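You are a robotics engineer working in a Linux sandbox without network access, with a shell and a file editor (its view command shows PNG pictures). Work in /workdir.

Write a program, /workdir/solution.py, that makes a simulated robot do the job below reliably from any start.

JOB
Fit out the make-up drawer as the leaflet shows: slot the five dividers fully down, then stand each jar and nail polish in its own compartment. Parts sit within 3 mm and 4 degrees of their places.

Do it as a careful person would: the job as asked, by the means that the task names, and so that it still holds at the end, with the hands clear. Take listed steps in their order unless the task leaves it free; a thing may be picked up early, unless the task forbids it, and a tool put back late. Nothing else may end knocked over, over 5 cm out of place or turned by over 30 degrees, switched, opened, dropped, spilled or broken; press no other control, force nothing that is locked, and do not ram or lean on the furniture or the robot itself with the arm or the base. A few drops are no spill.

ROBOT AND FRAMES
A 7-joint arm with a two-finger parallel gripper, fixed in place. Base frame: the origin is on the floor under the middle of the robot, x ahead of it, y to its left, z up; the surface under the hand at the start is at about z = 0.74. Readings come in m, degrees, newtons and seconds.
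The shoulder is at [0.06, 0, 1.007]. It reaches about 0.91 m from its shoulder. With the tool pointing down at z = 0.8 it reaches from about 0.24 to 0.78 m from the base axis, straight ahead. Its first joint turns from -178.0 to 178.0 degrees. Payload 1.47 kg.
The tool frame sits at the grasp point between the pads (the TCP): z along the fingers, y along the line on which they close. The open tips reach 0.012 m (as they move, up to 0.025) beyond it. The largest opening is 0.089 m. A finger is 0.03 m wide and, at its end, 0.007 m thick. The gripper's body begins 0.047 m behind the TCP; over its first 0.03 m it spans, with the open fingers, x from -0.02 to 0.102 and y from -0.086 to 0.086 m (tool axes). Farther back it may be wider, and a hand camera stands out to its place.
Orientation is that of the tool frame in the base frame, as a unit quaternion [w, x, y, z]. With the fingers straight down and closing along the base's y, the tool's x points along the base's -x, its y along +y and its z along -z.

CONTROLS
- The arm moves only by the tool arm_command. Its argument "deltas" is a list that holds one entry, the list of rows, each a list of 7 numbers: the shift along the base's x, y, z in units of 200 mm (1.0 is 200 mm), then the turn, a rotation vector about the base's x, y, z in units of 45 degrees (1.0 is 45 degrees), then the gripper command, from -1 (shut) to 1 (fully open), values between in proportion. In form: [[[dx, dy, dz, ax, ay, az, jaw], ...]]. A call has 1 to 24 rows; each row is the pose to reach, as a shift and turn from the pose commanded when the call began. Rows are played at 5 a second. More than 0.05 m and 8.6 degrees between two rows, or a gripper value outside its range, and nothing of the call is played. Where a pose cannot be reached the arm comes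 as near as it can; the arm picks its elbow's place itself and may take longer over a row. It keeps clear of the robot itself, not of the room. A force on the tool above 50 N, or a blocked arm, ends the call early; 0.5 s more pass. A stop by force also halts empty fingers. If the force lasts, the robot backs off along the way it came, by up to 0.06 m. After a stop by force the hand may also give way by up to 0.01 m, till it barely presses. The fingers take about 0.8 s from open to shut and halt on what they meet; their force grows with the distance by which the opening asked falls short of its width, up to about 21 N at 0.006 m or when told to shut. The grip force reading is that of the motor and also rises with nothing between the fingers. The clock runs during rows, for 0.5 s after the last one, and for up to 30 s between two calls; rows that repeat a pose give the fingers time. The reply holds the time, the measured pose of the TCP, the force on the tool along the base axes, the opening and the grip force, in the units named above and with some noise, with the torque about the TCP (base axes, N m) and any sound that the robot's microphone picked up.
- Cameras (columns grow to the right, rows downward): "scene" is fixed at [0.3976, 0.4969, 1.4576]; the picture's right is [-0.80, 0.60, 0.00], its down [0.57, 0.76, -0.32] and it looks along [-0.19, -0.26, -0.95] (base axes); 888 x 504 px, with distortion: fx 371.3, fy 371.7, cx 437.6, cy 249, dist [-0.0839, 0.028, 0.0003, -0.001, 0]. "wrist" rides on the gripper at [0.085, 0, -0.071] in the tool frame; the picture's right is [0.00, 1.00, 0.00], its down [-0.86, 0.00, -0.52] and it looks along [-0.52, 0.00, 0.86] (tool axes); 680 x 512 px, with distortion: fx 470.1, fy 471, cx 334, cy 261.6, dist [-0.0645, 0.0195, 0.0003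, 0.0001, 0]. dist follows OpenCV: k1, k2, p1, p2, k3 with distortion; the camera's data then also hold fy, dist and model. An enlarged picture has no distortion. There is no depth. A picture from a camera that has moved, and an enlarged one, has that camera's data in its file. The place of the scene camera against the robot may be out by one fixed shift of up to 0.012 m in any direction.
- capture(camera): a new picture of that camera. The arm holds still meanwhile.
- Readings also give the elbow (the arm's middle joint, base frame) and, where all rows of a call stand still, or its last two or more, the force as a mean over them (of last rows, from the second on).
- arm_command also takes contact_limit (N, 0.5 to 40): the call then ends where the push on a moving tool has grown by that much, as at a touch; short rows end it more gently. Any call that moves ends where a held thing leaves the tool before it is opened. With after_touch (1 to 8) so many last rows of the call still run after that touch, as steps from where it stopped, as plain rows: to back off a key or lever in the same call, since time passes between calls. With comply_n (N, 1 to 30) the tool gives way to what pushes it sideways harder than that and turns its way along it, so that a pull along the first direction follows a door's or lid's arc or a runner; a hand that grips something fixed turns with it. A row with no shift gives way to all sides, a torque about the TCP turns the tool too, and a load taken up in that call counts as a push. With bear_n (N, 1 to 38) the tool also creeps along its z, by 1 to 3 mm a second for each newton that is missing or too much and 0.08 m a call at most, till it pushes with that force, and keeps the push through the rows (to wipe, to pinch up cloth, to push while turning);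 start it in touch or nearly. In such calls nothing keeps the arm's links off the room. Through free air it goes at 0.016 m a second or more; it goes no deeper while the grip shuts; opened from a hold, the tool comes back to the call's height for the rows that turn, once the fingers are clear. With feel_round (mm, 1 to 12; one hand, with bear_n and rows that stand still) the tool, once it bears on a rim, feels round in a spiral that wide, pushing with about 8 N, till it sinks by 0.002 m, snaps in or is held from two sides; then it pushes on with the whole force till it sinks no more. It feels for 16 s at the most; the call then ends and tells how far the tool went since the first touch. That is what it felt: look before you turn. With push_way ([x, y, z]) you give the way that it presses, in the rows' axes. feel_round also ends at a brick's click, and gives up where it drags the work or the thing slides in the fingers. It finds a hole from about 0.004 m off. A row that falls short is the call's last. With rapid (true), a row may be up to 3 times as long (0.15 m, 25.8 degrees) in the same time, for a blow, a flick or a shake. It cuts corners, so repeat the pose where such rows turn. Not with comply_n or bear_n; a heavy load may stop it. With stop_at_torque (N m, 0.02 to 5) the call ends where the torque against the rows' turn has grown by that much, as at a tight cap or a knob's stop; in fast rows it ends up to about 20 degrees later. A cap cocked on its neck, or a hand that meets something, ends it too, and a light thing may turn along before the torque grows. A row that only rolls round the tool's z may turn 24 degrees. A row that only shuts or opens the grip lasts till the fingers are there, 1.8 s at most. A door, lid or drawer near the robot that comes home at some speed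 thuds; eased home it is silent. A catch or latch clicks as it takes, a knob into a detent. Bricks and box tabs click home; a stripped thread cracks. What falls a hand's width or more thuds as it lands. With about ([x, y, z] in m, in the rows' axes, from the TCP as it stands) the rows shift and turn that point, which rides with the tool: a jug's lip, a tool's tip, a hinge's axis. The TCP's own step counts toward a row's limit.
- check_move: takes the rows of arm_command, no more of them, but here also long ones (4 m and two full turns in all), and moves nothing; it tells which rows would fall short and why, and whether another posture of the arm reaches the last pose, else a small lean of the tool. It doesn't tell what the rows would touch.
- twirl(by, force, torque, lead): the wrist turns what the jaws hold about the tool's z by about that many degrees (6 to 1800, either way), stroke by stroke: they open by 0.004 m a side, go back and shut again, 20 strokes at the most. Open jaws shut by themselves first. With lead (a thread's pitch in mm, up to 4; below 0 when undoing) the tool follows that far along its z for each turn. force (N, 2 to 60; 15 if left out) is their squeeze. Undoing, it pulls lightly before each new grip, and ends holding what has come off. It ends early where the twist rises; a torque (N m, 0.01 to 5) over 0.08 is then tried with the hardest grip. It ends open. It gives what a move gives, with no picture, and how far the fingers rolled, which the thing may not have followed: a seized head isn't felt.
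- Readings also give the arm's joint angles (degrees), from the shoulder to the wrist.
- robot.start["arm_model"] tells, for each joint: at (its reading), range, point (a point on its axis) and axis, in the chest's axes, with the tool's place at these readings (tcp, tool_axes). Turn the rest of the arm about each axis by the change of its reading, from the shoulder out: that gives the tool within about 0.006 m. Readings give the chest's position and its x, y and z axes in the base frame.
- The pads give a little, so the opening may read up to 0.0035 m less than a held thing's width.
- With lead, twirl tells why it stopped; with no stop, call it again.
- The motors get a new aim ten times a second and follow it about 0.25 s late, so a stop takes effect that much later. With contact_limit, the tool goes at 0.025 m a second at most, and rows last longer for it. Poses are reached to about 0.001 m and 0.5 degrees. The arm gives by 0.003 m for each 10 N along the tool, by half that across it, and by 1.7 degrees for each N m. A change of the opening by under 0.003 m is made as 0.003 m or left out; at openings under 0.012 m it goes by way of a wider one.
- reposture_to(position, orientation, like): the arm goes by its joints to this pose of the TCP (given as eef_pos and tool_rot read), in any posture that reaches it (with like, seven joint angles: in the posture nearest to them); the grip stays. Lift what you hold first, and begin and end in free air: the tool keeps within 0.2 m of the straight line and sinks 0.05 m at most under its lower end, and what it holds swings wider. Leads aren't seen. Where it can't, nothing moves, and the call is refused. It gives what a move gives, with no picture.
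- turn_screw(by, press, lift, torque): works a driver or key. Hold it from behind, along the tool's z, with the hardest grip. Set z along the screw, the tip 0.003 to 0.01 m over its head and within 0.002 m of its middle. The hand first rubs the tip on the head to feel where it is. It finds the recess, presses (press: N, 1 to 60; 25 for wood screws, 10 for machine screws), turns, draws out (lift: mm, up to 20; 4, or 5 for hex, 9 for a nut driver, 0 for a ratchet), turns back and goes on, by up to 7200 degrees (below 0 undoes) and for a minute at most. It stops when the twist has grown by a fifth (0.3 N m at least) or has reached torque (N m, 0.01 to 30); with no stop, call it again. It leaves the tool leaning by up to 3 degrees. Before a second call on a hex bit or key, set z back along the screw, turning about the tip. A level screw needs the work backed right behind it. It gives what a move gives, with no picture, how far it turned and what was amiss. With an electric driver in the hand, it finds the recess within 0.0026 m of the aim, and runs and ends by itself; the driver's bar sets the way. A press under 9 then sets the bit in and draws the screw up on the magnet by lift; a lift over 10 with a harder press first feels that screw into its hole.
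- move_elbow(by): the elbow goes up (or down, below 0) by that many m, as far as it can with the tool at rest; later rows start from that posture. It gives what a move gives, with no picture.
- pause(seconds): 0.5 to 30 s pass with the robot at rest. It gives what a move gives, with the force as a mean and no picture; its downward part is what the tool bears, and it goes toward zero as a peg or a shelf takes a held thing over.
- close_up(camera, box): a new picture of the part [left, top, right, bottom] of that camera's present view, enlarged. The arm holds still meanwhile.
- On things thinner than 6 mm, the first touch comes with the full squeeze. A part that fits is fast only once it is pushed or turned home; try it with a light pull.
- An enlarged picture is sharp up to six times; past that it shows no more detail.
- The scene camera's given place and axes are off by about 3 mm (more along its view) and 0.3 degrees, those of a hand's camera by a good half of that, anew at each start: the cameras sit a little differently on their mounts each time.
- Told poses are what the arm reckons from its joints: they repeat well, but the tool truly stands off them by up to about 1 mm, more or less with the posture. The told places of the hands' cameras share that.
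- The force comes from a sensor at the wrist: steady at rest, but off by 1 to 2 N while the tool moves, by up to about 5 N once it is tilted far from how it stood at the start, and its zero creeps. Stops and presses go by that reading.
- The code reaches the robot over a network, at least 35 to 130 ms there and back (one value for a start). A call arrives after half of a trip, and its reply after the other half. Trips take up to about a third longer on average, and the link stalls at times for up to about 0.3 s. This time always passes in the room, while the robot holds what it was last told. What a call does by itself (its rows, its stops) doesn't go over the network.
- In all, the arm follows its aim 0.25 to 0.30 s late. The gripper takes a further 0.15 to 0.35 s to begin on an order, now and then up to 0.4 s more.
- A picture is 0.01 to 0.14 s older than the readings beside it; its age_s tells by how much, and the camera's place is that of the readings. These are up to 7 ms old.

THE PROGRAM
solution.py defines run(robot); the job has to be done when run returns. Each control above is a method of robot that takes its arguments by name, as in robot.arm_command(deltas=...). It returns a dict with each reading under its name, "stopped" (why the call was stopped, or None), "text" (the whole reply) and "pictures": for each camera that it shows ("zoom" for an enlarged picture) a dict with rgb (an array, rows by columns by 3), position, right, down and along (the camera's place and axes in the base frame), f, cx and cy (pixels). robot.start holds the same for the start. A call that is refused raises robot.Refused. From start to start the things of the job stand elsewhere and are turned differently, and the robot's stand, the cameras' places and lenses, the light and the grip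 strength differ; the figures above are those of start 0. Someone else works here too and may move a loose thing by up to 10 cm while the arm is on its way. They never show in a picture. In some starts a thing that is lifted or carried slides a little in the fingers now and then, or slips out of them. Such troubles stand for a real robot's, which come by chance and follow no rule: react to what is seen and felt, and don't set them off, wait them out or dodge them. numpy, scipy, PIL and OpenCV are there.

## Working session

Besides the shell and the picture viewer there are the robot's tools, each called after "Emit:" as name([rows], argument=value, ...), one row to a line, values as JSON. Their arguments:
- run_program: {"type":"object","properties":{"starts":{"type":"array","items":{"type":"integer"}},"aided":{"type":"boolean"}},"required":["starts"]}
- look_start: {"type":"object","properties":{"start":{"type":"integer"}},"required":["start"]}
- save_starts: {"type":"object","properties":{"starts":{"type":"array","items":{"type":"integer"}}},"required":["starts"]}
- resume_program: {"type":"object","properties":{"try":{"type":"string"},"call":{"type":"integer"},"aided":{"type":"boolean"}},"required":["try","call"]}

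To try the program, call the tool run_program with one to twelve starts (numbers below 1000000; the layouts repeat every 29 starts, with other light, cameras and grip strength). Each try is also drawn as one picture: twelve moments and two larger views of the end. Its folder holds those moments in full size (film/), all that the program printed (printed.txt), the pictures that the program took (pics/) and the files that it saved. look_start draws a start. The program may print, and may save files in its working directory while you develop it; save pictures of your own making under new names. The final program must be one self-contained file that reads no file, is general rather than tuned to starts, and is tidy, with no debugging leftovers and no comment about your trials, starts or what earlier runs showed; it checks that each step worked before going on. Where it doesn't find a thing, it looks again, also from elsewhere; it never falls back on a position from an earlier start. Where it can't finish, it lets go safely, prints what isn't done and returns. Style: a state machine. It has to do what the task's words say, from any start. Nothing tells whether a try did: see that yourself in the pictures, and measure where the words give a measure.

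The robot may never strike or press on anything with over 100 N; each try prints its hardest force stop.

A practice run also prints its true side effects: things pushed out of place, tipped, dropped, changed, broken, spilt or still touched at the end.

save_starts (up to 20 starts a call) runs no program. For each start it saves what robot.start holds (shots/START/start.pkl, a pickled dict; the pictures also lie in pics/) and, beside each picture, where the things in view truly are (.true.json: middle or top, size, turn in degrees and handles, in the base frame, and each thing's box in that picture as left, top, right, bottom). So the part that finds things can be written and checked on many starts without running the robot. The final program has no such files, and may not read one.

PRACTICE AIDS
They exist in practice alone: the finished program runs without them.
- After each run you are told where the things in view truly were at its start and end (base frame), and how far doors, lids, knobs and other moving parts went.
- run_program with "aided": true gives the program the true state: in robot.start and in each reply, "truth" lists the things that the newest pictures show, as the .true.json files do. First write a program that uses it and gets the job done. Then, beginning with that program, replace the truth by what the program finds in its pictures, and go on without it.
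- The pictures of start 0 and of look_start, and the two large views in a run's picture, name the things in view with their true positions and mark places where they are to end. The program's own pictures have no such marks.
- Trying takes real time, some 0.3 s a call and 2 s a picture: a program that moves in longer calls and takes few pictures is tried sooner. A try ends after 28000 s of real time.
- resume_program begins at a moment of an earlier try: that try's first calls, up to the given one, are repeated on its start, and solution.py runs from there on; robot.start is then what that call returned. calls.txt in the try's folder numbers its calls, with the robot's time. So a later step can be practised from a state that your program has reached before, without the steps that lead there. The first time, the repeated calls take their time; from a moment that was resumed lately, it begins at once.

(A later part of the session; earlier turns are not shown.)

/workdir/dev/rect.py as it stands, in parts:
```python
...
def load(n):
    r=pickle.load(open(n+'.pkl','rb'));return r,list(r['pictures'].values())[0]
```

```bash
cd /workdir; cat dev/src/p1_base.py dev/src/p2_vision.py
```

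```text
"""Fit out the make-up drawer: five dividers, then the jars, then the nail polishes.

Everything is found by fitting models of the parts to pictures. The job is a state
machine (class Job); each state checks its result and names the state that follows.
Lengths are in metres, angles in radians, poses are 4 x 4 matrices in the base frame.
"""
from dataclasses import dataclass, field, replace
from functools import cached_property, lru_cache
from itertools import product

import cv2
import numpy as np
from scipy.optimize import least_squares
from scipy.spatial.transform import Rotation

DEG = np.pi / 180
UP = np.array([0.0, 0.0, 1.0])


# ---------------------------------------------------------------- geometry

def unit(v):
    v = np.asarray(v, float)
    return v / np.maximum(np.linalg.norm(v, axis=-1, keepdims=True), 1e-12)


def wrap(angle):
    return (angle + np.pi) % (2 * np.pi) - np.pi


def turn(vector):
    return cv2.Rodrigues(np.asarray(vector, float))[0]


def turn_vector(matrix):
    return Rotation.from_matrix(matrix).as_rotvec()


def make_pose(place=(0, 0, 0), axes=np.eye(3)):
    pose = np.eye(4)
    pose[:3, :3], pose[:3, 3] = axes, place
    return pose


def level_pose(place, yaw):
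    return make_pose(place, turn(UP * yaw))


def axes_from(x, z):
    """Axes with the given z, and with x as near as it can be to the given one."""
    z = unit(z)
    x = unit(x - z * (np.asarray(x) @ z))
    return np.column_stack([x, np.cross(z, x), z])


def apply(pose, points):
    return np.asarray(points, float) @ pose[:3, :3].T + pose[:3, 3]


def invert(pose):
    return make_pose(-pose[:3, :3].T @ pose[:3, 3], pose[:3, :3].T)


def nudge(pose, change):
    """The pose shifted by change[:3] and turned by change[3:], in its own axes."""
    return pose @ make_pose(change[:3], turn(change[3:]))


def shifted(pose, shift):
    return make_pose(pose[:3, 3] + shift, pose[:3, :3])


def yaw_of(pose):
    return np.arctan2(pose[1, 0], pose[0, 0])


def tilt_of(pose):
    return np.arccos(np.clip(pose[2, 2], -1, 1))


def gap(a, b):
    """Distance and angle between two poses."""
    return (np.linalg.norm(a[:3, 3] - b[:3, 3]),
            np.linalg.norm(turn_vector(a[:3, :3].T @ b[:3, :3])))


def heading(yaw):
    return np.array([np.cos(yaw), np.sin(yaw), 0.0])


# ---------------------------------------------------------------- the parts

TABLE_Z = 0.740
BOARD_Z = 0.749
BOARD_HALF = (0.350, 0.180)

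# The drawer's frame: under the middle of its inside, x to the right, y to the back.
INSIDE_HALF = (0.132, 0.097)
WALL, LINER, SLOT = 0.012, 0.004, 0.005
FLOOR_TOP, LINER_TOP, WALL_TOP, FRONT_TOP = 0.006, 0.050, 0.068, 0.078
SLOTS_X = (-0.065, 0.0, 0.065)
SLOTS_Y = (-0.032, 0.032)
COLUMNS_X = (-0.0975, -0.0325, 0.0325, 0.0975)
ROWS_Y = (0.0635, 0.0, -0.0635)

DIVIDER_LENGTH = {'long': 0.263, 'short': 0.193}
DIVIDER_HEIGHT, DIVIDER_THICK, CHAMFER = 0.040, 0.004, 0.002
RACK = (('long', -0.325), ('long', -0.291),
        ('short', -0.257), ('short', -0.223), ('short', -0.189))

WHITE, WOOD, GREEN, OTHER = range(4)


@dataclass(eq=False)
class Body:
    """A rigid thing made of boxes: rows of low corner, high corner and material."""
    boxes: np.ndarray
    pose: np.ndarray

    def at(self, pose):
        return replace(self, pose=pose)


def drawer_boxes():
    a, b = INSIDE_HALF
    boxes = [(-a, -b, 0, a, b, FLOOR_TOP, WHITE),
             (-a - WALL, -b, 0, -a, b + WALL, WALL_TOP, WHITE),
             (a, -b, 0, a + WALL, b + WALL, WALL_TOP, WHITE),
             (-a, b, 0, a, b + WALL, WALL_TOP, WHITE),
             (-0.152, -b - WALL, 0, 0.152, -b, FRONT_TOP, WHITE),
             (-0.013, -b - WALL - 0.025, 0.026, 0.013, -b - WALL, 0.052, OTHER)]
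    for y, (x0, x1) in product((-b, b - LINER), between_slots(a, SLOTS_X)):
        boxes.append((x0, y, FLOOR_TOP, x1, y + LINER, LINER_TOP, WOOD))
    for x, (y0, y1) in product((-a, a - LINER), between_slots(b, SLOTS_Y)):
        boxes.append((x, y0, FLOOR_TOP, x + LINER, y1, LINER_TOP, WOOD))
    return np.array(boxes)


def between_slots(half, slots):
    ends = [-half] + [s + side * SLOT / 2 for s in slots for side in (-1, 1)] + [half]
    return list(zip(ends[::2], ends[1::2]))


def divider_boxes(kind):
    """A divider about its middle; the long ones are notched from above, the short from below."""
    a, t, h = DIVIDER_LENGTH[kind] / 2, DIVIDER_THICK / 2, DIVIDER_HEIGHT / 2
    way, slots = (1, SLOTS_X) if kind == 'long' else (-1, SLOTS_Y)
    spans = [(-a + CHAMFER, a - CHAMFER, 0, -h), (-a, a, 0, -h + CHAMFER)]
    for x0, x1 in between_slots(a, slots):
        spans += [(x0, x1, 0, h - CHAMFER), (x0 + CHAMFER, x1 - CHAMFER, 0, h)]
    return np.array([(x0, -t, min(way * z0, way * z1), x1, t, max(way * z0, way * z1), WOOD)
                     for x0, x1, z0, z1 in spans])


def board_boxes():
    a, b = BOARD_HALF
    boxes = [(-a, -b, TABLE_Z - BOARD_Z, a, b, 0, GREEN)]
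    for (kind, x), side in product(RACK, (-1, 1)):
        y = side * (DIVIDER_LENGTH[kind] / 2 - 0.034)
        boxes.append((x - 0.010, y - 0.010, 0, x + 0.010, y + 0.010, 0.015, OTHER))
    return np.array(boxes)


def rack_pose(x):
    """Where a divider stands in its rack, in the board's frame."""
    return level_pose((x, 0, DIVIDER_HEIGHT / 2), np.pi / 2)


def slot_poses(kind):
    """Where the dividers of a kind belong, in the drawer's frame."""
    z = FLOOR_TOP + DIVIDER_HEIGHT / 2
    if kind == 'long':
        return [level_pose((0, y, z), 0) for y in SLOTS_Y]
    return [level_pose((x, 0, z), np.pi / 2) for x in SLOTS_X]


def placed_boxes(boxes, pose):
    """Boxes carried over by a pose that turns them by right angles."""
    a, b = apply(pose, boxes[:, :3]), apply(pose, boxes[:, 3:6])
    return np.column_stack([np.minimum(a, b), np.maximum(a, b), boxes[:, 6]])


# ---------------------------------------------------------------- pictures

# Hue (degrees), its tolerance, and the range of saturation.
COLOURS = {'pink': (341, 20, 0.17, 0.56), 'blue': (213, 15, 0.38, 1.1),
           'yellow': (52, 11, 0.42, 1.1), 'red': (358, 14, 0.56, 1.1),
           'purple': (270, 26, 0.33, 1.1), 'teal': (174, 22, 0.47, 1.1),
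           WOOD: (30, 15, 0.38, 1.1), GREEN: (150, 55, 0.09, 0.48)}

# Mixes of red, green and blue that are higher on the first material than on the second.
CONTRAST = {(WHITE, WOOD): (-0.45, 0, 1), (WHITE, GREEN): (1, -0.6, 0), (WOOD, GREEN): (1, -1, 0)}


def ramp(value, middle, width):
    return np.clip((value - middle) / width + 0.5, 0, 1)


class View:
    """A picture freed of distortion, with its camera. `hidden` marks pixels of no use."""
    BORDER = 20

    def __init__(self, picture):
        f, cx, cy = picture['f'], picture['cx'], picture['cy']
        lens = np.array([[f, 0, cx], [0, picture.get('fy', f), cy], [0, 0, 1]])
        self.f, self.centre = f, np.array([cx, cy]) + self.BORDER
        flat = np.array([[f, 0, self.centre[0]], [0, f, self.centre[1]], [0, 0, 1]])
        height, width = picture['rgb'].shape[:2]
        self.size = (width + 2 * self.BORDER, height + 2 * self.BORDER)
        x, y = cv2.initUndistortRectifyMap(lens, np.array(picture.get('dist', np.zeros(5)), float),
                                           None, flat, self.size, cv2.CV_32FC1)
        self.rgb = cv2.remap(picture['rgb'].astype(np.float32), x, y, cv2.INTER_CUBIC,
                             borderMode=cv2.BORDER_REPLICATE).clip(0, 255)
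        self.hidden = ((x < 1) | (y < 1) | (x > width - 2) | (y > height - 2)).astype(np.uint8)
        left, _, right = np.linalg.svd(np.column_stack([picture[k] for k in ('right', 'down', 'along')]))
        self.told = make_pose(picture['position'], left @ right)
        self.pose = self.told
        self._maps = {}

    def correct(self, mounting):
        self.pose = nudge(self.told, mounting)

    @property
    def eye(self):
        return self.pose[:3, 3]

    def project(self, points):
        seen = (points - self.eye) @ self.pose[:3, :3]
        return seen[..., :2] / np.maximum(seen[..., 2:], 1e-3) * self.f + self.centre

    def rays(self, pixels):
        flat = (np.asarray(pixels, float) - self.centre) / self.f
        return unit(np.concatenate([flat, np.ones_like(flat[..., :1])], -1) @ self.pose[:3, :3].T)

    def on_level(self, pixels, z):
        rays = self.rays(pixels)
        return self.eye + rays * (z - self.eye[2]) / np.minimum(rays[..., 2:], -1e-3)

    @staticmethod
    def sample(image, pixels, outside=0.0):
        grid = pixels.reshape(pixels.shape[0], -1, 2).astype(np.float32)
        values = cv2.remap(image, grid, None, cv2.INTER_LINEAR, borderValue=(outside,) * 3)
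        return values.reshape(pixels.shape[:-1] + image.shape[2:])

    def shows(self, pixels):
        return self.sample(self.hidden, pixels, 1) == 0

    def outline(self, points):
        """The convex outline of some points in the picture."""
        return cv2.convexHull(self.project(points).clip(-2e4, 2e4).astype(np.float32))[:, 0]

    def hide(self, points):
        cv2.fillConvexPoly(self.hidden, self.outline(points).round().astype(np.int32), 1)

    @cached_property
    def hsv(self):
        return cv2.split(cv2.cvtColor(cv2.GaussianBlur(self.rgb, (0, 0), 0.8) / 255, cv2.COLOR_RGB2HSV))

    def likeness(self, colour):
        """How much each pixel looks like a colour or a material, from 0 to 1."""
        if colour not in self._maps:
            hue, saturation, value = self.hsv
            if colour == WHITE:
                like = ramp(-saturation, -0.30, 0.12) * ramp(value, 0.45, 0.6) * (1 - self.likeness(GREEN))
            else:
                middle, tolerance, low, high = COLOURS[colour]
                off = abs((hue - middle + 180) % 360 - 180)
                like = (ramp(-off, -tolerance, 6) * ramp(saturation, low, 0.08)
                        * ramp(-saturation, -high, 0.08) * ramp(value, 0.08, 0.05))
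            self._maps[colour] = like.astype(np.float32)
        return self._maps[colour]


# ---------------------------------------------------------------- finding things made of boxes

def cast(eye, rays, bodies, ground):
    """The material that each ray meets first, and how far away."""
    material = np.full(len(rays), ground)
    distance = (TABLE_Z - eye[2]) / np.minimum(rays[:, 2], -1e-3)
    for body in bodies:
        origin, local = apply(invert(body.pose), eye), rays @ body.pose[:3, :3]
        inverse = 1 / np.where(abs(local) < 1e-9, 1e-9, local)[:, None]
        a, b = (body.boxes[:, :3] - origin) * inverse, (body.boxes[:, 3:6] - origin) * inverse
        enter, leave = np.minimum(a, b).max(2), np.maximum(a, b).min(2)
        enter[(enter > leave) | (enter < 0)] = np.inf
        nearer = enter.min(1) < distance
        material[nearer] = body.boxes[enter.argmin(1), 6][nearer]
        distance[nearer] = enter.min(1)[nearer]
    return material, distance


def search_body(view, body, reach, yaws, step, ground=GREEN, margin=0.03, count=500):
    """Try a grid of level places round the body's pose; return the best and its score (0 to 1)."""
    rng = np.random.default_rng(0)
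    low, high = body.boxes[:, :3].min(0), body.boxes[:, 3:6].max(0)
    edge = np.array([margin, margin, 0])
    span = np.arange(-reach, reach + step / 2, step)
    shifts = np.array([(x, y, 0) for x, y in product(span, span) if np.hypot(x, y) <= reach + step / 2])
    moved = (shifts @ view.pose[:3, :3]).astype(np.float32)
    middle = body.pose[:3, 3] + (low + high) / 2 * UP
    blur = max(0.5, 0.4 * step * view.f / np.linalg.norm(middle - view.eye))
    maps = {m: cv2.GaussianBlur(np.where(view.hidden, np.float32(0.35), view.likeness(m)), (0, 0), blur)
            for m in (WHITE, WOOD, GREEN)}
    aims = rng.uniform(low - edge, high + edge, (4 * count, 3))
    best = (body.pose, 0.0)
    for yaw in yaws:
        pose = body.pose @ level_pose((0, 0, 0), yaw)
        rays = unit(apply(pose, aims) - view.eye)
        material, distance = cast(view.eye, rays, [body.at(pose)], ground)
        seen = ((rays * distance[:, None]) @ view.pose[:3, :3]).astype(np.float32)
        scores = []
        for m, like in maps.items():
            points = seen[material == m][:count // 3]
            if len(points) > 10:
                spots = points[None] + moved[:, None]
                pixels = spots[..., :2] / np.maximum(spots[..., 2:], 1e-3) * view.f + view.centre
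                scores.append(view.sample(like, pixels, 0.35).mean(1))
        score = np.mean(scores, 0)
        if score.max() > best[1]:
            best = (shifted(pose, shifts[score.argmax()]), float(score.max()))
    return best


def edge_points(boxes, spacing=0.006):
    """Points along the edges of the boxes, the edges' directions, and weights."""
    points, ways, weights = [], [], []
    for box, axis in product(boxes[boxes[:, 6] != OTHER], range(3)):
        length = box[3 + axis] - box[axis]
        if length > 0.012:
            along, weight = np.linspace(0.004, length - 0.004, int(length / spacing)), 1.0
        elif axis == 1 and np.all(boxes[:, 6] == WOOD):
            along, weight = [length / 2], 2.0
        else:
            continue
        for t, corner in product(along, product((0, 1), repeat=2)):
            share = np.insert(np.array(corner, float), axis, t / length)
            points.append(box[:3] + share * (box[3:6] - box[:3]))
            ways.append(np.eye(3)[axis])
            weights.append(weight)
    return np.array(points), np.array(ways), np.array(weights)


def profiles(view, image, pixels, normals, reach):
    """An image's values on short lines across an outline, at half-pixel steps."""
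    steps = np.arange(-reach - 1, reach + 1.01, 0.5)
    along = normals[:, ::-1] * (1, -1)
    grid = (pixels[:, None, None] + normals[:, None, None] * steps[:, None, None]
            + along[:, None, None] * np.array([-1.5, -0.5, 0.5, 1.5])[:, None])
    return view.sample(image, grid).mean(2), steps


def steepest(values, steps):
    """Where each profile rises most, and how much; nothing if that is at one of its ends."""
    rise = values[:, 4:] - values[:, :-4] + values[:, 3:-1] - values[:, 1:-3]
    rows, peak = np.arange(len(rise)), rise.argmax(1)
    inner = np.clip(peak, 1, rise.shape[1] - 2)
    a, b, c = rise[rows, inner - 1], rise[rows, inner], rise[rows, inner + 1]
    place = steps[2:-2][inner] + np.clip(0.25 * (a - c) / np.minimum(a - 2 * b + c, -1e-6), -0.5, 0.5)
    return place, np.where(peak == inner, b, 0.0)


@dataclass
class Marks:
    """Edge points of a model, each with the spot and normal found for it in a view."""
    view: View
    points: np.ndarray
    pixels: np.ndarray
    normals: np.ndarray
    weights: np.ndarray
    expected: int

    def misses(self, pose):
        return ((self.view.project(apply(pose, self.points)) - self.pixels) * self.normals).sum(1)


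def find_marks(view, body, edges, others, ground, reach):
    points, ways, weights = edges
    world = apply(body.pose, points)
    pixels = view.project(world)
    along = view.project(apply(body.pose, points + ways * 0.001)) - pixels
    normals = unit(along)[:, ::-1] * (-1, 1)
    keep = ((np.linalg.norm(along, axis=1) > 0.25) & view.shows(pixels + normals * (reach + 2))
            & view.shows(pixels - normals * (reach + 2)))
    sides = {}
    for offset in (-0.3, 0.3, -2.5, 2.5):
        rays = view.rays(pixels[keep] + normals[keep] * offset)
        material, distance = np.full(len(keep), OTHER), np.zeros(len(keep))
        material[keep], distance[keep] = cast(view.eye, rays, [body, *others], ground)
        sides[offset] = material, distance
        keep &= material != OTHER
        if offset == 0.3:
            depth = np.minimum(distance, sides[-0.3][1]) - np.linalg.norm(world - view.eye, axis=1)
            keep &= (material != sides[-0.3][0]) & (abs(depth) < 0.002)
        elif abs(offset) > 1:
            keep &= material == sides[np.sign(offset) * 0.3][0]
    points, pixels, normals, weights = points[keep], pixels[keep], normals[keep], weights[keep]
    if not keep.any():
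        return Marks(view, points, pixels, normals, weights, 0)
    mixes = np.array([CONTRAST[b, a] if (b, a) in CONTRAST else -np.array(CONTRAST[a, b])
                      for a, b in zip(sides[-0.3][0][keep], sides[0.3][0][keep])])
    colours, steps = profiles(view, view.rgb, pixels, normals, reach)
    place, rise = steepest((colours * mixes[:, None]).sum(2), steps)
    found = rise > 10
    pixels = pixels + normals * place[:, None]
    return Marks(view, points[found], pixels[found], normals[found], weights[found], len(found))


@dataclass
class Fit:
    """A fitted pose, the share and number of edge points that bear it out, and its uncertainty."""
    pose: np.ndarray
    support: float = 0.0
    count: int = 0
    sigma: np.ndarray = field(default_factory=lambda: np.ones(6))
    marks: list = field(default_factory=list)


def solve(misses, start, spread, scale):
    """Robust least squares with a prior round zero. Returns the values and their uncertainty."""
    def terms(x):
        r = misses(x * spread) / scale
        return np.concatenate([np.sign(r) * np.sqrt(np.log1p(r * r)), x])
    result = least_squares(terms, start / spread, method='lm', max_nfev=30 * len(start))
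    return result.x * spread, np.sqrt(np.diag(np.linalg.inv(result.jac.T @ result.jac))) * spread


def fit_body(views, body, spread, others=(), ground=GREEN, reaches=(7, 4, 2.5, 2)):
    """Fit a body's edges to the views; `spread` tells how far each part of its pose may be off."""
    edges, spread, change = edge_points(body.boxes), np.array(spread), np.zeros(6)
    for reach in reaches:
        guess = body.at(nudge(body.pose, change))
        marks = [find_marks(view, guess, edges, others, ground, reach) for view in views]
        if sum(len(m.points) for m in marks) < 12:
            return Fit(body.pose)

        def misses(change):
            pose = nudge(body.pose, change)
            return np.concatenate([m.misses(pose) * m.weights for m in marks])
        change, sigma = solve(misses, change, spread, max(0.7, reach / 3))
    pose = nudge(body.pose, change)
    count = int(sum((abs(m.misses(pose)) < 1).sum() for m in marks))
    return Fit(pose, count / sum(m.expected for m in marks), count, sigma, marks)


def calibrate(fits):
    """The hand camera's error of mounting, from fits of a level body in several views."""
    groups, anchors = [], []
    for fit in fits:
        if not anchors or gap(fit.pose, anchors[-1])[0] > 0.012 or gap(fit.pose, anchors[-1])[1] > 1.5 * DEG:
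            anchors.append(level_pose((*fit.pose[:2, 3], BOARD_Z), yaw_of(fit.pose)))
        groups.append(len(anchors) - 1)
    spread = np.concatenate([[0.002] * 3, [0.2 * DEG] * 3, [0.01, 0.01, 0.02] * len(anchors),
                             [0.0002] * 3 * len(fits)])

    def misses(x):
        places = x[6:6 + 3 * len(anchors)].reshape(-1, 3)
        slack = x[6 + 3 * len(anchors):].reshape(-1, 3)
        terms = []
        for fit, group, shift in zip(fits, groups, slack):
            marks = fit.marks[0]
            marks.view.correct(x[:6])
            pose = anchors[group] @ level_pose((*places[group, :2], 0), places[group, 2])
            terms.append(marks.misses(shifted(pose, shift)))
        return np.concatenate(terms)
    return solve(misses, np.zeros(len(spread)), spread, 1.0)[0][:6]


def seek_body(view, body, reach, yaw_reach, ground=GREEN):
    """search_body from coarse to fine."""
    step, yaw_step = np.clip(reach / 12, 0.004, 0.014), min(10 * DEG, yaw_reach / 3)
    pose, _ = search_body(view, body, reach, np.arange(-yaw_reach, yaw_reach * 1.01, yaw_step), step, ground)
    pose, _ = search_body(view, body.at(pose), 2 * step, np.linspace(-1, 1, 7) * yaw_step, step / 2.5, ground)
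    return search_body(view, body.at(pose), 0.005, np.linspace(-1.5, 1.5, 7) * DEG, 0.001, ground)


def seek_drawer(view):
    """Search all of the arm's range that a view shows for the drawer, its front toward the robot."""
    best = (None, 0.0)
    for azimuth in np.arange(-180, 180, 30) * DEG:
        seed = level_pose(0.57 * heading(azimuth) + BOARD_Z * UP, azimuth - np.pi / 2)
        if view.shows(view.project(apply(seed, [(0, 0, 0), (0, 0.15, 0), (0, -0.15, 0)]))).any():
            best = max(best, seek_body(view, Body(drawer_boxes(), seed), 0.24, 90 * DEG), key=lambda b: b[1])
    pose, score = best
    if pose is not None and pose[:2, 1] @ pose[:2, 3] < 0:
        pose = pose @ level_pose((0, 0, 0), np.pi)
    return pose, score
```

```bash
cd /workdir; cat dev/src/p4_arm.py dev/src/p7_job.py
```

```text
# ---------------------------------------------------------------- the hand and what is in its way

FULL_OPENING = 0.0887
CAMERA_PLACE = np.array([0.085, 0.0, -0.071])
CAMERA_WAY = unit([-0.52, 0.0, 0.86])
PAD_HALF, PAD_LENGTH = 0.0155, 0.038


def tip_reach(opening):
    """How far the finger tips lie beyond the TCP; the fingers ride on 55 mm links."""
    return np.sqrt(0.055 ** 2 - (0.0355 - (FULL_OPENING - opening) / 2) ** 2) - 0.030


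def corners(low, high):
    return np.array(list(product(*zip(low, high))), float)


def box_skin(low, high, spacing):
    lines = [np.linspace(a, b, max(2, int(np.ceil((b - a) / spacing)) + 1)) for a, b in zip(low, high)]
    points = np.array(list(product(*lines)))
    return points[(np.isclose(points, low) | np.isclose(points, high)).any(1)]


def finger_boxes(opening):
    """Pad and back rib of the finger on the tool's +y side."""
    y, tip = opening / 2, tip_reach(opening)
    return [((-PAD_HALF, y, tip - PAD_LENGTH), (PAD_HALF, y + 0.007, tip)),
            ((-0.012, y + 0.007, tip - 0.052), (0.012, y + 0.0135, tip - 0.008))]


@lru_cache(maxsize=None)
def hand_points(opening):
    """Points on the skin of the fingers, and on the rest of the hand, in the tool's frame."""
    finger = np.vstack([box_skin(low, high, 0.007) for low, high in finger_boxes(opening)])
    joint = np.array([0, opening / 2 + 0.016, tip_reach(opening) - 0.044])
    knuckle = np.array([0, 0.055 + 0.385 * opening, -0.039 - 0.28 * opening])
    link = np.vstack([np.linspace(joint + (x, 0, 0), knuckle + (x / 2, 0, 0), 6) for x in (-0.015, 0, 0.015)]
                     + [np.linspace(knuckle, (0, 0.052, -0.090), 4)])
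    camera = box_skin((-0.014, -0.014, -0.026), (0.014, 0.014, 0.002), 0.014)
    rest = [link, link * (1, -1, 1),
            box_skin((-0.024, -0.050, -0.075), (0.024, 0.050, -0.047), 0.013),
            box_skin((-0.034, -0.050, -0.160), (0.034, 0.050, -0.085), 0.025),
            box_skin((-0.057, -0.017, -0.122), (-0.034, 0.017, -0.080), 0.017),
            box_skin((-0.042, -0.048, -0.290), (0.042, 0.048, -0.185), 0.035),
            np.linspace((0.035, 0, -0.117), (0.075, 0, -0.088), 4),
            apply(make_pose(CAMERA_PLACE, axes_from((1, 0, 0), CAMERA_WAY)), camera)]
    return np.vstack([finger, finger * (1, -1, 1)]), np.vstack(rest)


def distance_to_boxes(body, points):
    local = apply(invert(body.pose), points)[:, None]
    beyond = np.maximum(body.boxes[:, :3] - local, local - body.boxes[:, 3:6])
    return (np.linalg.norm(np.maximum(beyond, 0), axis=2) + np.minimum(beyond.max(2), 0)).min(1)


def camera_aim(target, distance, yaw, lean=0.0):
    """The tool pose that puts the target in the middle of the hand's picture.

    The camera stands on the side `yaw`; `lean` swings the fingers toward that side,
    and at 31 degrees the camera looks straight down."""
    axes = axes_from(heading(yaw), heading(yaw) * np.sin(lean) - UP * np.cos(lean))
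    return make_pose(target - axes @ (CAMERA_WAY * distance + CAMERA_PLACE), axes)


# ---------------------------------------------------------------- the arm

class Trouble(Exception):
    """A step did not work."""


class Kinematics:
    """The arm's joints, for planning postures with the elbow up."""
    LEAST_BEND = 36 * DEG

    def __init__(self, start):
        model, chest = start['arm_model'], np.array(start['chest position'])
        self.rest = np.radians(model['at'])
        self.limits = np.radians(model['range']) + (4 * DEG, -4 * DEG)
        self.limits[3, 0] = self.LEAST_BEND
        self.pivots, self.axes = np.array(model['point']) + chest, unit(model['axis'])
        self.tool = make_pose(np.array(model['tcp']) + chest, np.transpose(model['tool_axes']))
        self.shoulder = self.pivots[0]

    def forward(self, joints):
        frame, axes, pivots = np.eye(4), [], []
        for axis, pivot, angle in zip(self.axes, self.pivots, joints - self.rest):
            axes.append(frame[:3, :3] @ axis)
            pivots.append(apply(frame, pivot))
            spin = turn(axis * angle)
            frame = frame @ make_pose(pivot - spin @ pivot, spin)
        return frame @ self.tool, np.array(axes), np.array(pivots)

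    def polar(self, pose):
        """A tool pose as azimuth, radius, height, spin about the tool and two parts of lean."""
        x, y = pose[:2, 3] - self.shoulder[:2]
        azimuth = np.arctan2(y, x)
        axes = turn(-UP * azimuth) @ pose[:3, :3]
        lean = unit(np.cross(-UP, axes[:, 2])) * np.arccos(np.clip(-axes[2, 2], -1, 1))
        return np.array([azimuth, np.hypot(x, y), pose[2, 3], yaw_of(turn(-lean) @ axes), *lean[:2]])

    def from_polar(self, values):
        azimuth, radius, z, spin, *lean = values
        axes = turn(UP * azimuth) @ turn([*lean, 0]) @ axes_from(heading(spin), -UP)
        return make_pose(self.shoulder * (1, 1, 0) + radius * heading(azimuth) + z * UP, axes)

    def solve(self, pose):
        """Joint angles for a tool pose, or None if it is out of comfortable reach."""
        azimuth, _, _, spin, _, _ = self.polar(pose)
        joints = np.array([azimuth, 0.3, 0.0, 1.6, 0.0, 1.1, -spin])
        last = np.inf
        for count in range(40):
            tool, axes, pivots = self.forward(joints)
            error = np.concatenate([pose[:3, 3] - tool[:3, 3],
                                    0.3 * cv2.Rodrigues(pose[:3, :3] @ tool[:3, :3].T)[0][:, 0]])
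            size = np.linalg.norm(error)
            if size < 3e-4:
                return joints
            if count > 6 and size > 0.97 * last:
                break
            last = size
            jacobian = np.vstack([np.cross(axes, tool[:3, 3] - pivots).T, 0.3 * axes.T])
            jacobian[:, 2] = 0
            change = jacobian.T @ np.linalg.solve(jacobian @ jacobian.T + 1e-4 * np.eye(6), error)
            joints = np.clip(joints + change * min(1, 0.5 / abs(change).max()), *self.limits.T)
        return None

    def reaches(self, *poses):
        return all(self.solve(pose) is not None for pose in poses)


class Arm:
    """Moves, grips and pictures. `aim` is the pose that was commanded last."""
    TRAVEL_Z = 0.93

    def __init__(self, robot):
        self.robot, self.reading = robot, robot.start
        self.kinematics = Kinematics(robot.start)
        self.aim = self.pose
        self.asked = 0.0 if 0.002 < self.opening < 0.06 and robot.start['finger_force'] > 8 else self.opening
        self.mounting = np.zeros(6)

    @property
    def pose(self):
        w, x, y, z = self.reading['tool_rot']
        return make_pose(self.reading['eef_pos'], Rotation.from_quat([x, y, z, w]).as_matrix())

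    @property
    def opening(self):
        return self.reading['gripper_width']

    @property
    def force(self):
        return np.array(self.reading['force'])

    def play(self, path, **options):
        """Go through the poses of a path. Returns why the arm stopped early, or None."""
        jaw = float(np.clip(2 * self.asked / FULL_OPENING - 1, -1, 1))
        for first in range(0, len(path), 20):
            part = path[first:first + 20]
            rows = [[*((pose[:3, 3] - self.aim[:3, 3]) / 0.2),
                     *(turn_vector(pose[:3, :3] @ self.aim[:3, :3].T) / (45 * DEG)), jaw] for pose in part]
            self.reading = self.robot.arm_command(deltas=[np.array(rows).tolist()], **options)
            self.aim = part[-1]
            distance, angle = gap(self.pose, self.aim)
            if self.reading['stopped'] or distance > 0.005 or angle > 1.5 * DEG:
                self.aim = self.pose
                return self.reading['stopped'] or 'the arm fell short'
        return None

    def line(self, goal, step):
        distance, angle = gap(self.aim, goal)
        count = int(np.ceil(max(distance / step, angle / min(7 * DEG, 6 * step), 1)))
        spin = turn_vector(goal[:3, :3] @ self.aim[:3, :3].T)
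        return [make_pose(self.aim[:3, 3] + (goal[:3, 3] - self.aim[:3, 3]) * share,
                          turn(spin * share) @ self.aim[:3, :3])
                for share in np.arange(1, count + 1) / count]

    def move(self, goal, step=0.025):
        """Go straight to a pose through free air."""
        stop = self.play(self.line(goal, step) + [goal])
        if stop:
            raise Trouble(stop)

    def feel(self, goal, limit, step=0.004):
        """Go straight to a pose, but stop at a touch. Returns True if it touched."""
        stop = self.play(self.line(goal, step) + [goal], contact_limit=limit)
        if stop and not any(word in stop for word in ('contact', 'touch', 'force', 'block', 'short')):
            raise Trouble(stop)
        return bool(stop)

    def swing_path(self, start, goal):
        """A path round the shoulder that keeps the last joint within its range."""
        a, b = self.kinematics.polar(start), self.kinematics.polar(goal)
        b[0] = a[0] + wrap(b[0] - a[0])
        shares = np.linspace(0, 1, 41)
        fine = [self.kinematics.from_polar(a + (b - a) * share) for share in shares]
        steps = np.array([gap(p, q) for p, q in zip(fine, fine[1:])]).max(0) * 40
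        count = int(np.ceil(1.4 * max(steps[0] / 0.04, steps[1] / (8 * DEG), 0.5)))
        eased = np.arange(1, count + 1) / count
        eased -= 0.39 * np.sin(2 * np.pi * eased) / (2 * np.pi)
        return [self.kinematics.from_polar(a + (b - a) * share) for share in eased]

    def swing(self, goal):
        stop = self.play(self.swing_path(self.aim, goal) + [goal])
        if stop:
            raise Trouble(stop)

    def raised(self, pose, z):
        """The pose lifted to a height, and drawn in toward the shoulder as far as reach demands."""
        lifted = shifted(pose, UP * max(0.0, z - pose[2, 3]))
        inward = unit((self.kinematics.shoulder - pose[:3, 3]) * (1, 1, 0))
        options = (shifted(lifted, inward * d) for d in np.arange(0, 0.15, 0.01))
        return next((option for option in options if self.kinematics.reaches(option)), lifted)

    def travel(self, goal):
        """Take the empty hand to a pose by way of free air, with the elbow up."""
        if self.aim[2, 3] < self.TRAVEL_Z - 0.005:
            self.move(self.raised(self.aim, self.TRAVEL_Z), 0.035)
        above = self.raised(goal, self.TRAVEL_Z)
        joints = self.kinematics.solve(above)
        if joints is None:
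            raise Trouble('a pose is out of reach')
        x, y, z, w = Rotation.from_matrix(above[:3, :3]).as_quat().tolist()
        try:
            self.reading = self.robot.reposture_to(position=above[:3, 3].tolist(), orientation=[w, x, y, z],
                                                   like=np.degrees(joints).tolist())
        except self.robot.Refused:
            self.swing(above)
        if self.reading['stopped'] or gap(self.pose, above)[0] > 0.005:
            self.aim = self.pose
            raise Trouble(self.reading['stopped'] or 'the arm fell short')
        self.aim = above
        if gap(above, goal)[0] > 1e-4:
            self.move(goal)

    def grip(self, opening):
        if abs(opening - self.asked) > 1e-4:
            self.asked = opening
            self.play([self.aim])

    def view(self, camera='wrist', box=None):
        if box is None:
            view = View(self.robot.capture(camera=camera)['pictures'][camera])
        else:
            view = View(self.robot.close_up(camera=camera, box=box)['pictures']['zoom'])
        if camera == 'wrist':
            view.correct(self.mounting)
            for (low, high), side in product(finger_boxes(self.opening), (1, -1)):
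                view.hide(apply(self.pose, corners(np.array(low) - 0.001, np.array(high) + 0.001) * (1, side, 1)))
        return view


# ---------------------------------------------------------------- the job

LEVEL = (0.02, 0.02, 0.0005, 0.1 * DEG, 0.1 * DEG, 3 * DEG)
LOOSE = (0.02, 0.02, 0.004, 0.5 * DEG, 0.5 * DEG, 3 * DEG)
HALF_TURN = level_pose((0, 0, 0), np.pi)


@dataclass(eq=False)
class Divider:
    kind: str
    body: Body
    slot: np.ndarray = None
    done: bool = False
    tries: int = 0


class Job:
    def __init__(self, robot):
        self.arm = Arm(robot)
        self.kinematics = self.arm.kinematics
        self.drawer = self.board = None
        self.dividers = []
        self.part = self.hold = None

    def run(self):
        state = self.find_drawer
        while state:
            state = state()

    # -- looking

    def look(self, target, distance, yaw, lean=0.0):
        """A picture of the target from the hand, leaning further out if reach demands it."""
        for more in np.arange(0, 41, 5) * DEG:
            pose = camera_aim(target, distance, yaw, lean + more)
            if self.kinematics.reaches(pose, shifted(pose, UP * max(0, Arm.TRAVEL_Z - pose[2, 3]))):
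                self.arm.travel(pose)
                self.arm.grip(FULL_OPENING)
                return self.arm.view()
        raise Trouble('no pose to look from')

    def fitted_drawer(self):
        """The drawer with the dividers that are in it."""
        boxes = [placed_boxes(d.body.boxes, d.slot) for d in self.dividers if d.done]
        return Body(np.vstack([self.drawer.boxes, *boxes]), self.drawer.pose)

    def surroundings(self, but=None):
        bodies = [self.board] if self.board else []
        return bodies + [d.body for d in self.dividers if not d.done and d is not but]

    def track_drawer(self, view, spread=LEVEL):
        """Fit the drawer in a view, searching for it if it has been moved."""
        ground = WHITE if self.board else GREEN
        drawer, others = self.fitted_drawer(), self.surroundings(self.part)
        fit = fit_body([view], drawer, spread, others, ground)
        if fit.support < 0.7:
            pose, _ = seek_body(view, drawer, 0.12, 24 * DEG)
            fit = fit_body([view], drawer.at(pose), spread, others, ground, reaches=(10, 7, 4, 2.5, 2))
        note('drawer', fit)
        if fit.support < 0.6 or fit.count < 50:
            return None
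        self.drawer.pose = level_pose((*fit.pose[:2, 3], BOARD_Z), yaw_of(fit.pose))
        return fit

    def in_drawer(self, x, y, z):
        return apply(self.drawer.pose, (x, y, z))

    @property
    def back(self):
        """The direction from the drawer's front to its back."""
        return yaw_of(self.drawer.pose) + np.pi / 2

    # -- states: getting to know the scene

    def find_drawer(self):
        pose, score = seek_drawer(View(self.arm.robot.start['pictures']['scene']))
        self.drawer = Body(drawer_boxes(), pose)
        view = self.look(self.in_drawer(0, 0.02, 0), 0.45, self.back, 31 * DEG)
        self.drawer.pose, score = seek_body(view, self.drawer, 0.12, 24 * DEG)
        self.fits = [self.track_drawer(view, LOOSE)]
        self.views = [view]
        return self.calibrate_camera

    def calibrate_camera(self):
        fits = self.fits
        for side, lean in ((np.pi / 2, 10 * DEG), (-np.pi / 2, 10 * DEG), (0, 10 * DEG)):
            fits.append(self.track_drawer(self.look(self.in_drawer(0, 0, 0.02), 0.29, self.back + side, lean), LOOSE))
        self.arm.mounting = calibrate(fits)
        note('mounting', self.arm.mounting)
        self.track_drawer(fits[-1].marks[0].view)
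        return self.survey

    def survey(self):
        views = [self.look(self.in_drawer(x, 0.02, 0), 0.47, self.back, 31 * DEG) for x in (0.26, -0.24)]
        rack = [placed_boxes(divider_boxes(kind), rack_pose(x)) for kind, x in RACK]
        board = Body(np.vstack([board_boxes(), *rack]), self.drawer.pose)
        pose, score = seek_body(views[1], board, 0.14, 24 * DEG, WHITE)
        fit = fit_body(views, board.at(pose), LEVEL, [self.drawer], WHITE, reaches=(12, 7, 4, 2.5, 2))
        note('board', fit)
        self.board = Body(board_boxes(), level_pose((*fit.pose[:2, 3], BOARD_Z), yaw_of(fit.pose)))
        self.dividers = [Divider(kind, Body(divider_boxes(kind), self.board.pose @ rack_pose(x)))
                         for kind, x in RACK]
        return self.next_part

    def next_part(self):
        self.part = next((d for d in self.dividers if not d.done), None)
        return self.find_divider if self.part else None

    # -- states: dividers

    def find_divider(self):
        part = self.part
        view = self.look(part.body.pose[:3, 3] + UP * 0.02, 0.29, yaw_of(part.body.pose), 31 * DEG)
        fit = fit_body([view], part.body, (0.01, 0.005, 0.0005, 0.2 * DEG, 0.1 * DEG, 2 * DEG),
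                       [self.fitted_drawer(), *self.surroundings(part)], WHITE)
        note('divider', fit)
        part.body.pose = level_pose((*fit.pose[:2, 3], BOARD_Z + DIVIDER_HEIGHT / 2), yaw_of(fit.pose))
        return self.pick_divider

    def pick_divider(self):
        part, arm = self.part, self.arm
        for lean in np.arange(0, 41, 4) * DEG:
            axes = axes_from((1, 0, 0), (np.sin(lean), 0, -np.cos(lean)))
            grasp = make_pose(-axes[:, 2] * tip_reach(0.004), axes)
            tool = part.body.pose @ grasp
            if self.kinematics.reaches(tool, shifted(tool, UP * 0.06)):
                break
        note('lean', lean / DEG)
        arm.travel(shifted(tool, UP * 0.06))
        arm.grip(0.018)
        arm.move(shifted(tool, UP * 0.028))
        if arm.feel(tool, 6):
            raise Trouble('the fingers met something')
        arm.grip(0.0)
        note('gripped', arm.reading)
        self.hold = invert(grasp)
        arm.view()
        arm.move(shifted(arm.aim, UP * 0.02), 0.007)
        arm.move(shifted(arm.aim, UP * 0.04), 0.015)
        arm.move(arm.raised(arm.aim, arm.aim[2, 3] + 0.04), 0.02)
        return self.carry_divider

    def carry_divider(self):
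        part, arm = self.part, self.arm
        taken = [d.slot for d in self.dividers if d.done]
        slot = next(s for s in slot_poses(part.kind) if all(gap(s, t)[0] > 0.01 or gap(s, t)[1] > 1 for t in taken))
        part.slot = slot
        options = []
        for way in (slot, slot @ HALF_TURN):
            tool = self.drawer.pose @ way @ invert(self.hold)
            if self.kinematics.reaches(tool, shifted(tool, UP * 0.09)):
                options.append((abs(self.kinematics.polar(tool)[3]), way))
        self.way = min(options, key=lambda o: o[0])[1]
        arm.swing(shifted(self.drawer.pose @ self.way @ invert(self.hold), UP * 0.09))
        return self.slot_divider

    def slot_divider(self):
        part, arm = self.part, self.arm
        view = arm.view()
        view.hide(apply(arm.pose, corners((-0.05, -0.0035, -0.005), (0.1, 0.0035, 0.045))))
        fit = self.track_drawer(view)
        seat = self.drawer.pose @ self.way @ invert(self.hold)
        note('seat', seat)
        arm.move(shifted(seat, UP * 0.078))
        for height in (0.056, 0.036, 0.015, -0.004):
            touched = arm.feel(shifted(seat, UP * height), 6, 0.003)
            note('down', arm.reading, seat)
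            if touched:
                break
        arm.grip(0.014)
        arm.move(shifted(arm.aim, UP * 0.06))
        part.done = True
        return self.check_divider

    def check_divider(self):
        part = self.part
        part.done = False
        pose = self.drawer.pose @ part.slot
        view = self.look(pose[:3, 3], 0.3, self.back + (0 if part.kind == 'long' else np.pi / 2), 0)
        self.track_drawer(view)
        fit = fit_body([view], part.body.at(self.drawer.pose @ part.slot),
                       (0.0005, 0.0003, 0.01, 0.5 * DEG, 3 * DEG, 0.1 * DEG),
                       [self.fitted_drawer(), *self.surroundings(part)], WHITE)
        note('check', fit, self.drawer.pose @ part.slot)
        part.done = True
        return self.next_part


def note(*what):
    pass


def run(robot):
    Job(robot).run()
```

```bash
cd /workdir; cat runs/010_start16/log.txt; ls runs/010_start16 runs/010_start16/pics | head -60; python3 - <<'E'
import pickle
s,c=pickle.load(open('runs/010_start16/calls.pkl','rb'))
for i,(n,k,r) in enumerate(c):
    if isinstance(r,dict) and r.get('stopped'):
        print(i+1,r['text'])
E
```

```text
[0] == find_drawer 
[3] drawer Fit([362.3 377.6 747.6] yaw -46.05 tilt 0.21 sup 0.92 n 455 sig [0.05 0.06 0.11 0.1  0.09 0.02])
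[3] == calibrate_camera 
[5] drawer Fit([361.9 379.4 747.7] yaw -46.05 tilt 0.12 sup 0.84 n 371 sig [0.04 0.03 0.06 0.06 0.03 0.02])
[7] drawer Fit([359.8 377.8 747.4] yaw -46.04 tilt 0.12 sup 0.77 n 336 sig [0.04 0.03 0.06 0.07 0.03 0.02])
[9] drawer Fit([361.8 377.3 747.6] yaw -46.06 tilt 0.01 sup 0.80 n 351 sig [0.05 0.04 0.06 0.04 0.06 0.02])
[9] mounting [-1.02  0.08 -1.37 -0.05 -0.07  0.06]
[9] drawer Fit([360.9 378.4 749. ] yaw -46.13 tilt 0.04 sup 0.80 n 350 sig [0.05 0.04 0.06 0.03 0.05 0.02])
[9] == survey 
[13] board Fit([344.6 362.8 748.4] yaw -46.15 tilt 0.15 sup 0.85 n 475 sig [0.05 0.1  0.13 0.08 0.03 0.01])
[13] == next_part 
[13] == find_divider 
[15] divider Fit([119.1 596.9 769.6] yaw 43.91 tilt 0.01 sup 1.00 n 82 sig [0.22 0.08 0.34 0.18 0.1  0.05])
[15] == pick_divider 
[15] lean 0
[21] gripped R([119.2 596.8 794.2] F[0.3, 0.2, 0.1] T[-0.02, 0.02, 0.01] w4.0 ff26.1 )
[25] == carry_divider 
[26] == slot_divider 
[27] drawer Fit([360.8 378.8 749.3] yaw -46.12 tilt 0.00 sup 0.83 n 206 sig [0.05 0.03 0.08 0.07 0.04 0.02])
[27] seat P([337.8 356.6 799.6] yaw 133.88 tilt 180.0)
[29] down R([338.4 356.3 856.7] F[2.2, -2.2, 2.1] T[0.17, 0.2, 0.02] w4.0 ff26.0 ) P([337.8 356.6 799.6] yaw 133.88 tilt 180.0)
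[30] down R([338.3 355.5 843.1] F[2.8, -1.1, 1.6] T[0.12, 0.19, 0.02] w4.0 ff26.8 stopped in row 7: the force on the tool changed by as much as was asked; the commanded pose now lies on the row's line, as far along as the tool got) P([337.8 356.6 799.6] yaw 133.88 tilt 180.0)
[32] == check_divider 
[36] drawer Fit([360.9 378.8 749.1] yaw -46.12 tilt 0.03 sup 0.63 n 261 sig [0.05 0.05 0.06 0.04 0.06 0.03])
[36] check Fit([337.8 356.6 775. ] yaw -46.12 tilt 0.00 sup 0.00 n 0 sig [1000.  1000.  1000.    57.3   57.3   57.3]) P([337.8 356.6 775. ] yaw -46.12 tilt 0.0)
[36] == next_part 
[36] == find_divider 
[38] divider Fit([142.9 572.2 769.4] yaw 43.90 tilt 0.01 sup 1.00 n 82 sig [0.18 0.08 0.29 0.18 0.1  0.05])
[38] == pick_divider 
[38] lean 0
[44] gripped R([142.3 571.8 794. ] F[0.2, -0.1, 0.1] T[0.03, 0.04, 0.01] w4.0 ff25.8 )
[47] STOP arm_command stopped in row 1: the held thing left the tool; the commanded pose is now the measured one
[47] TROUBLE pick_divider stopped in row 1: the held thing left the tool; the commanded pose is now the measured one
[47] Traceback (most recent call last):
  File "solution.py", line 1007, in run
    _run(proxy)
    ~~~~^^^^^^^
  File "solution.py", line 934, in run
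    Job(robot).run()
    ~~~~~~~~~~~~~~^^
  File "solution.py", line 768, in run
    state = state()
  File "solution.py", line 999, in wrapped
    return f(self)
  File "solution.py", line 879, in pick_divider
    arm.move(shifted(arm.aim, UP * 0.04), 0.015)
    ~~~~~~~~^^^^^^^^^^^^^^^^^^^^^^^^^^^^^^^^^^^^
  File "solution.py", line 670, in move
    raise Trouble(stop)
<run_path>.Trouble: stopped in row 1: the held thing left the tool; the commanded pose is now the measured one

[47] cpu 5.926
runs/010_start16:
calls.pkl
calls.txt
film
film.png
log.txt
pics
printed.txt
solution.py

runs/010_start16/pics:
000_scene.json
000_scene.png
000_wrist.json
000_wrist.png
004_wrist.json
004_wrist.png
006_wrist.json
006_wrist.png
009_wrist.json
009_wrist.png
011_wrist.json
011_wrist.png
014_wrist.json
014_wrist.png
016_wrist.json
016_wrist.png
019_wrist.json
019_wrist.png
028_wrist.json
028_wrist.png
034_wrist.json
034_wrist.png
045_wrist.json
045_wrist.png
048_wrist.json
048_wrist.png
057_wrist.json
057_wrist.png
30 clock: 54.3
eef_pos: [0.3383, 0.3555, 0.8431]
tool_rot: [-0.002, 0.392, 0.92, 0.002]
force: [2.8, -1.1, 1.6]
torque: [0.12, 0.19, 0.02]
gripper_width: 0.004
finger_force: 26.8
joint angles: [46.8, 7.0, 5.1, 130.8, -0.5, 42.1, -81.7]
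elbow: [0.1169, 0.067, 1.291]
joints allow a turn about the tool's z of: [260.0, -90.0]
chest position: [-0.0001, 0.0001, 1.0068]
chest axes: [[1.0, 0.0, 0.0], [0.0, 1.0, 0.0001], [0.0, -0.0001, 1.0]]
stopped in row 7: the force on the tool changed by as much as was asked; the commanded pose now lies on the row's line, as far along as the tool got
47 clock: 79.6
eef_pos: [0.1426, 0.5722, 0.8181]
tool_rot: [-0.002, 0.928, 0.373, 0.001]
force: [0.7, -0.3, 0.1]
torque: [0.02, 0.11, 0.0]
gripper_width: 0.0
finger_force: 21.8
joint angles: [81.3, 30.4, 0.6, 101.0, -0.5, 48.4, 38.3]
elbow: [0.089, 0.1912, 1.233]
joints allow a turn about the tool's z of: [150.0, -240.0]
chest position: [-0.0001, 0.0001, 1.0068]
chest axes: [[1.0, 0.0, 0.0], [0.0, 1.0, 0.0], [0.0, 0.0, 1.0]]
stopped in row 1: the held thing left the tool; the commanded pose is now the measured one
```

```bash
cd /workdir; cat dev/mont.py; python3 - <<'E'
import sys; sys.path.insert(0,'dev')
from PIL import Image
ims=[Image.open('runs/010_start16/pics/%s_wrist.png'%n) for n in ('028','034','045','057')]
W=Image.new('RGB',(1360,1024))
for i,im in enumerate(ims): W.paste(im,((i%2)*680,(i//2)*512))
W.save('dev/m0.png')
E
cat runs/010_start16/calls.txt | cut -c1-150 | sed -n 18,50p
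```

```text
import sys, pickle, numpy as np, cv2
def mont(ims, cols):
    h=max(i.shape[0] for i in ims); w=max(i.shape[1] for i in ims)
    rows=(len(ims)+cols-1)//cols
    M=np.zeros((rows*h,cols*w,3),np.uint8)
    for k,i in enumerate(ims):
        M[(k//cols)*h:(k//cols)*h+i.shape[0],(k%cols)*w:(k%cols)*w+i.shape[1]]=i
    return M
if __name__=='__main__':
  for g in range(5):
    ims=[]
    for s in range(g*6,min(29,g*6+6)):
        d=pickle.load(open(f'shots/{s}/start.pkl','rb'))
        im=d['pictures']['scene']['rgb'][:,:,::-1].copy()
        cv2.putText(im,str(s),(5,30),0,1,(0,0,255),2)
        ims.append(im)
    cv2.imwrite(f'dev/m{g}.png',mont(ims,2))
18 34.0 s arm_command
19 35.3 s arm_command
20 37.8 s arm_command
21 39.4 s arm_command
22 39.5 s capture
23 41.1 s arm_command
24 42.6 s arm_command
25 44.1 s arm_command
26 48.3 s arm_command
27 48.5 s capture
28 49.7 s arm_command
29 52.2 s arm_command
30 54.3 s arm_command
31 55.6 s arm_command
32 57.1 s arm_command
33 58.2 s arm_command
34 61.0 s reposture_to
35 63.3 s arm_command
36 63.5 s capture
37 66.4 s reposture_to
38 66.6 s capture
39 68.3 s reposture_to
40 70.0 s arm_command
41 72.1 s arm_command
42 73.4 s arm_command
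43 75.9 s arm_command
44 77.2 s arm_command
45 77.4 s capture
46 78.9 s arm_command
47 79.6 s arm_command
```

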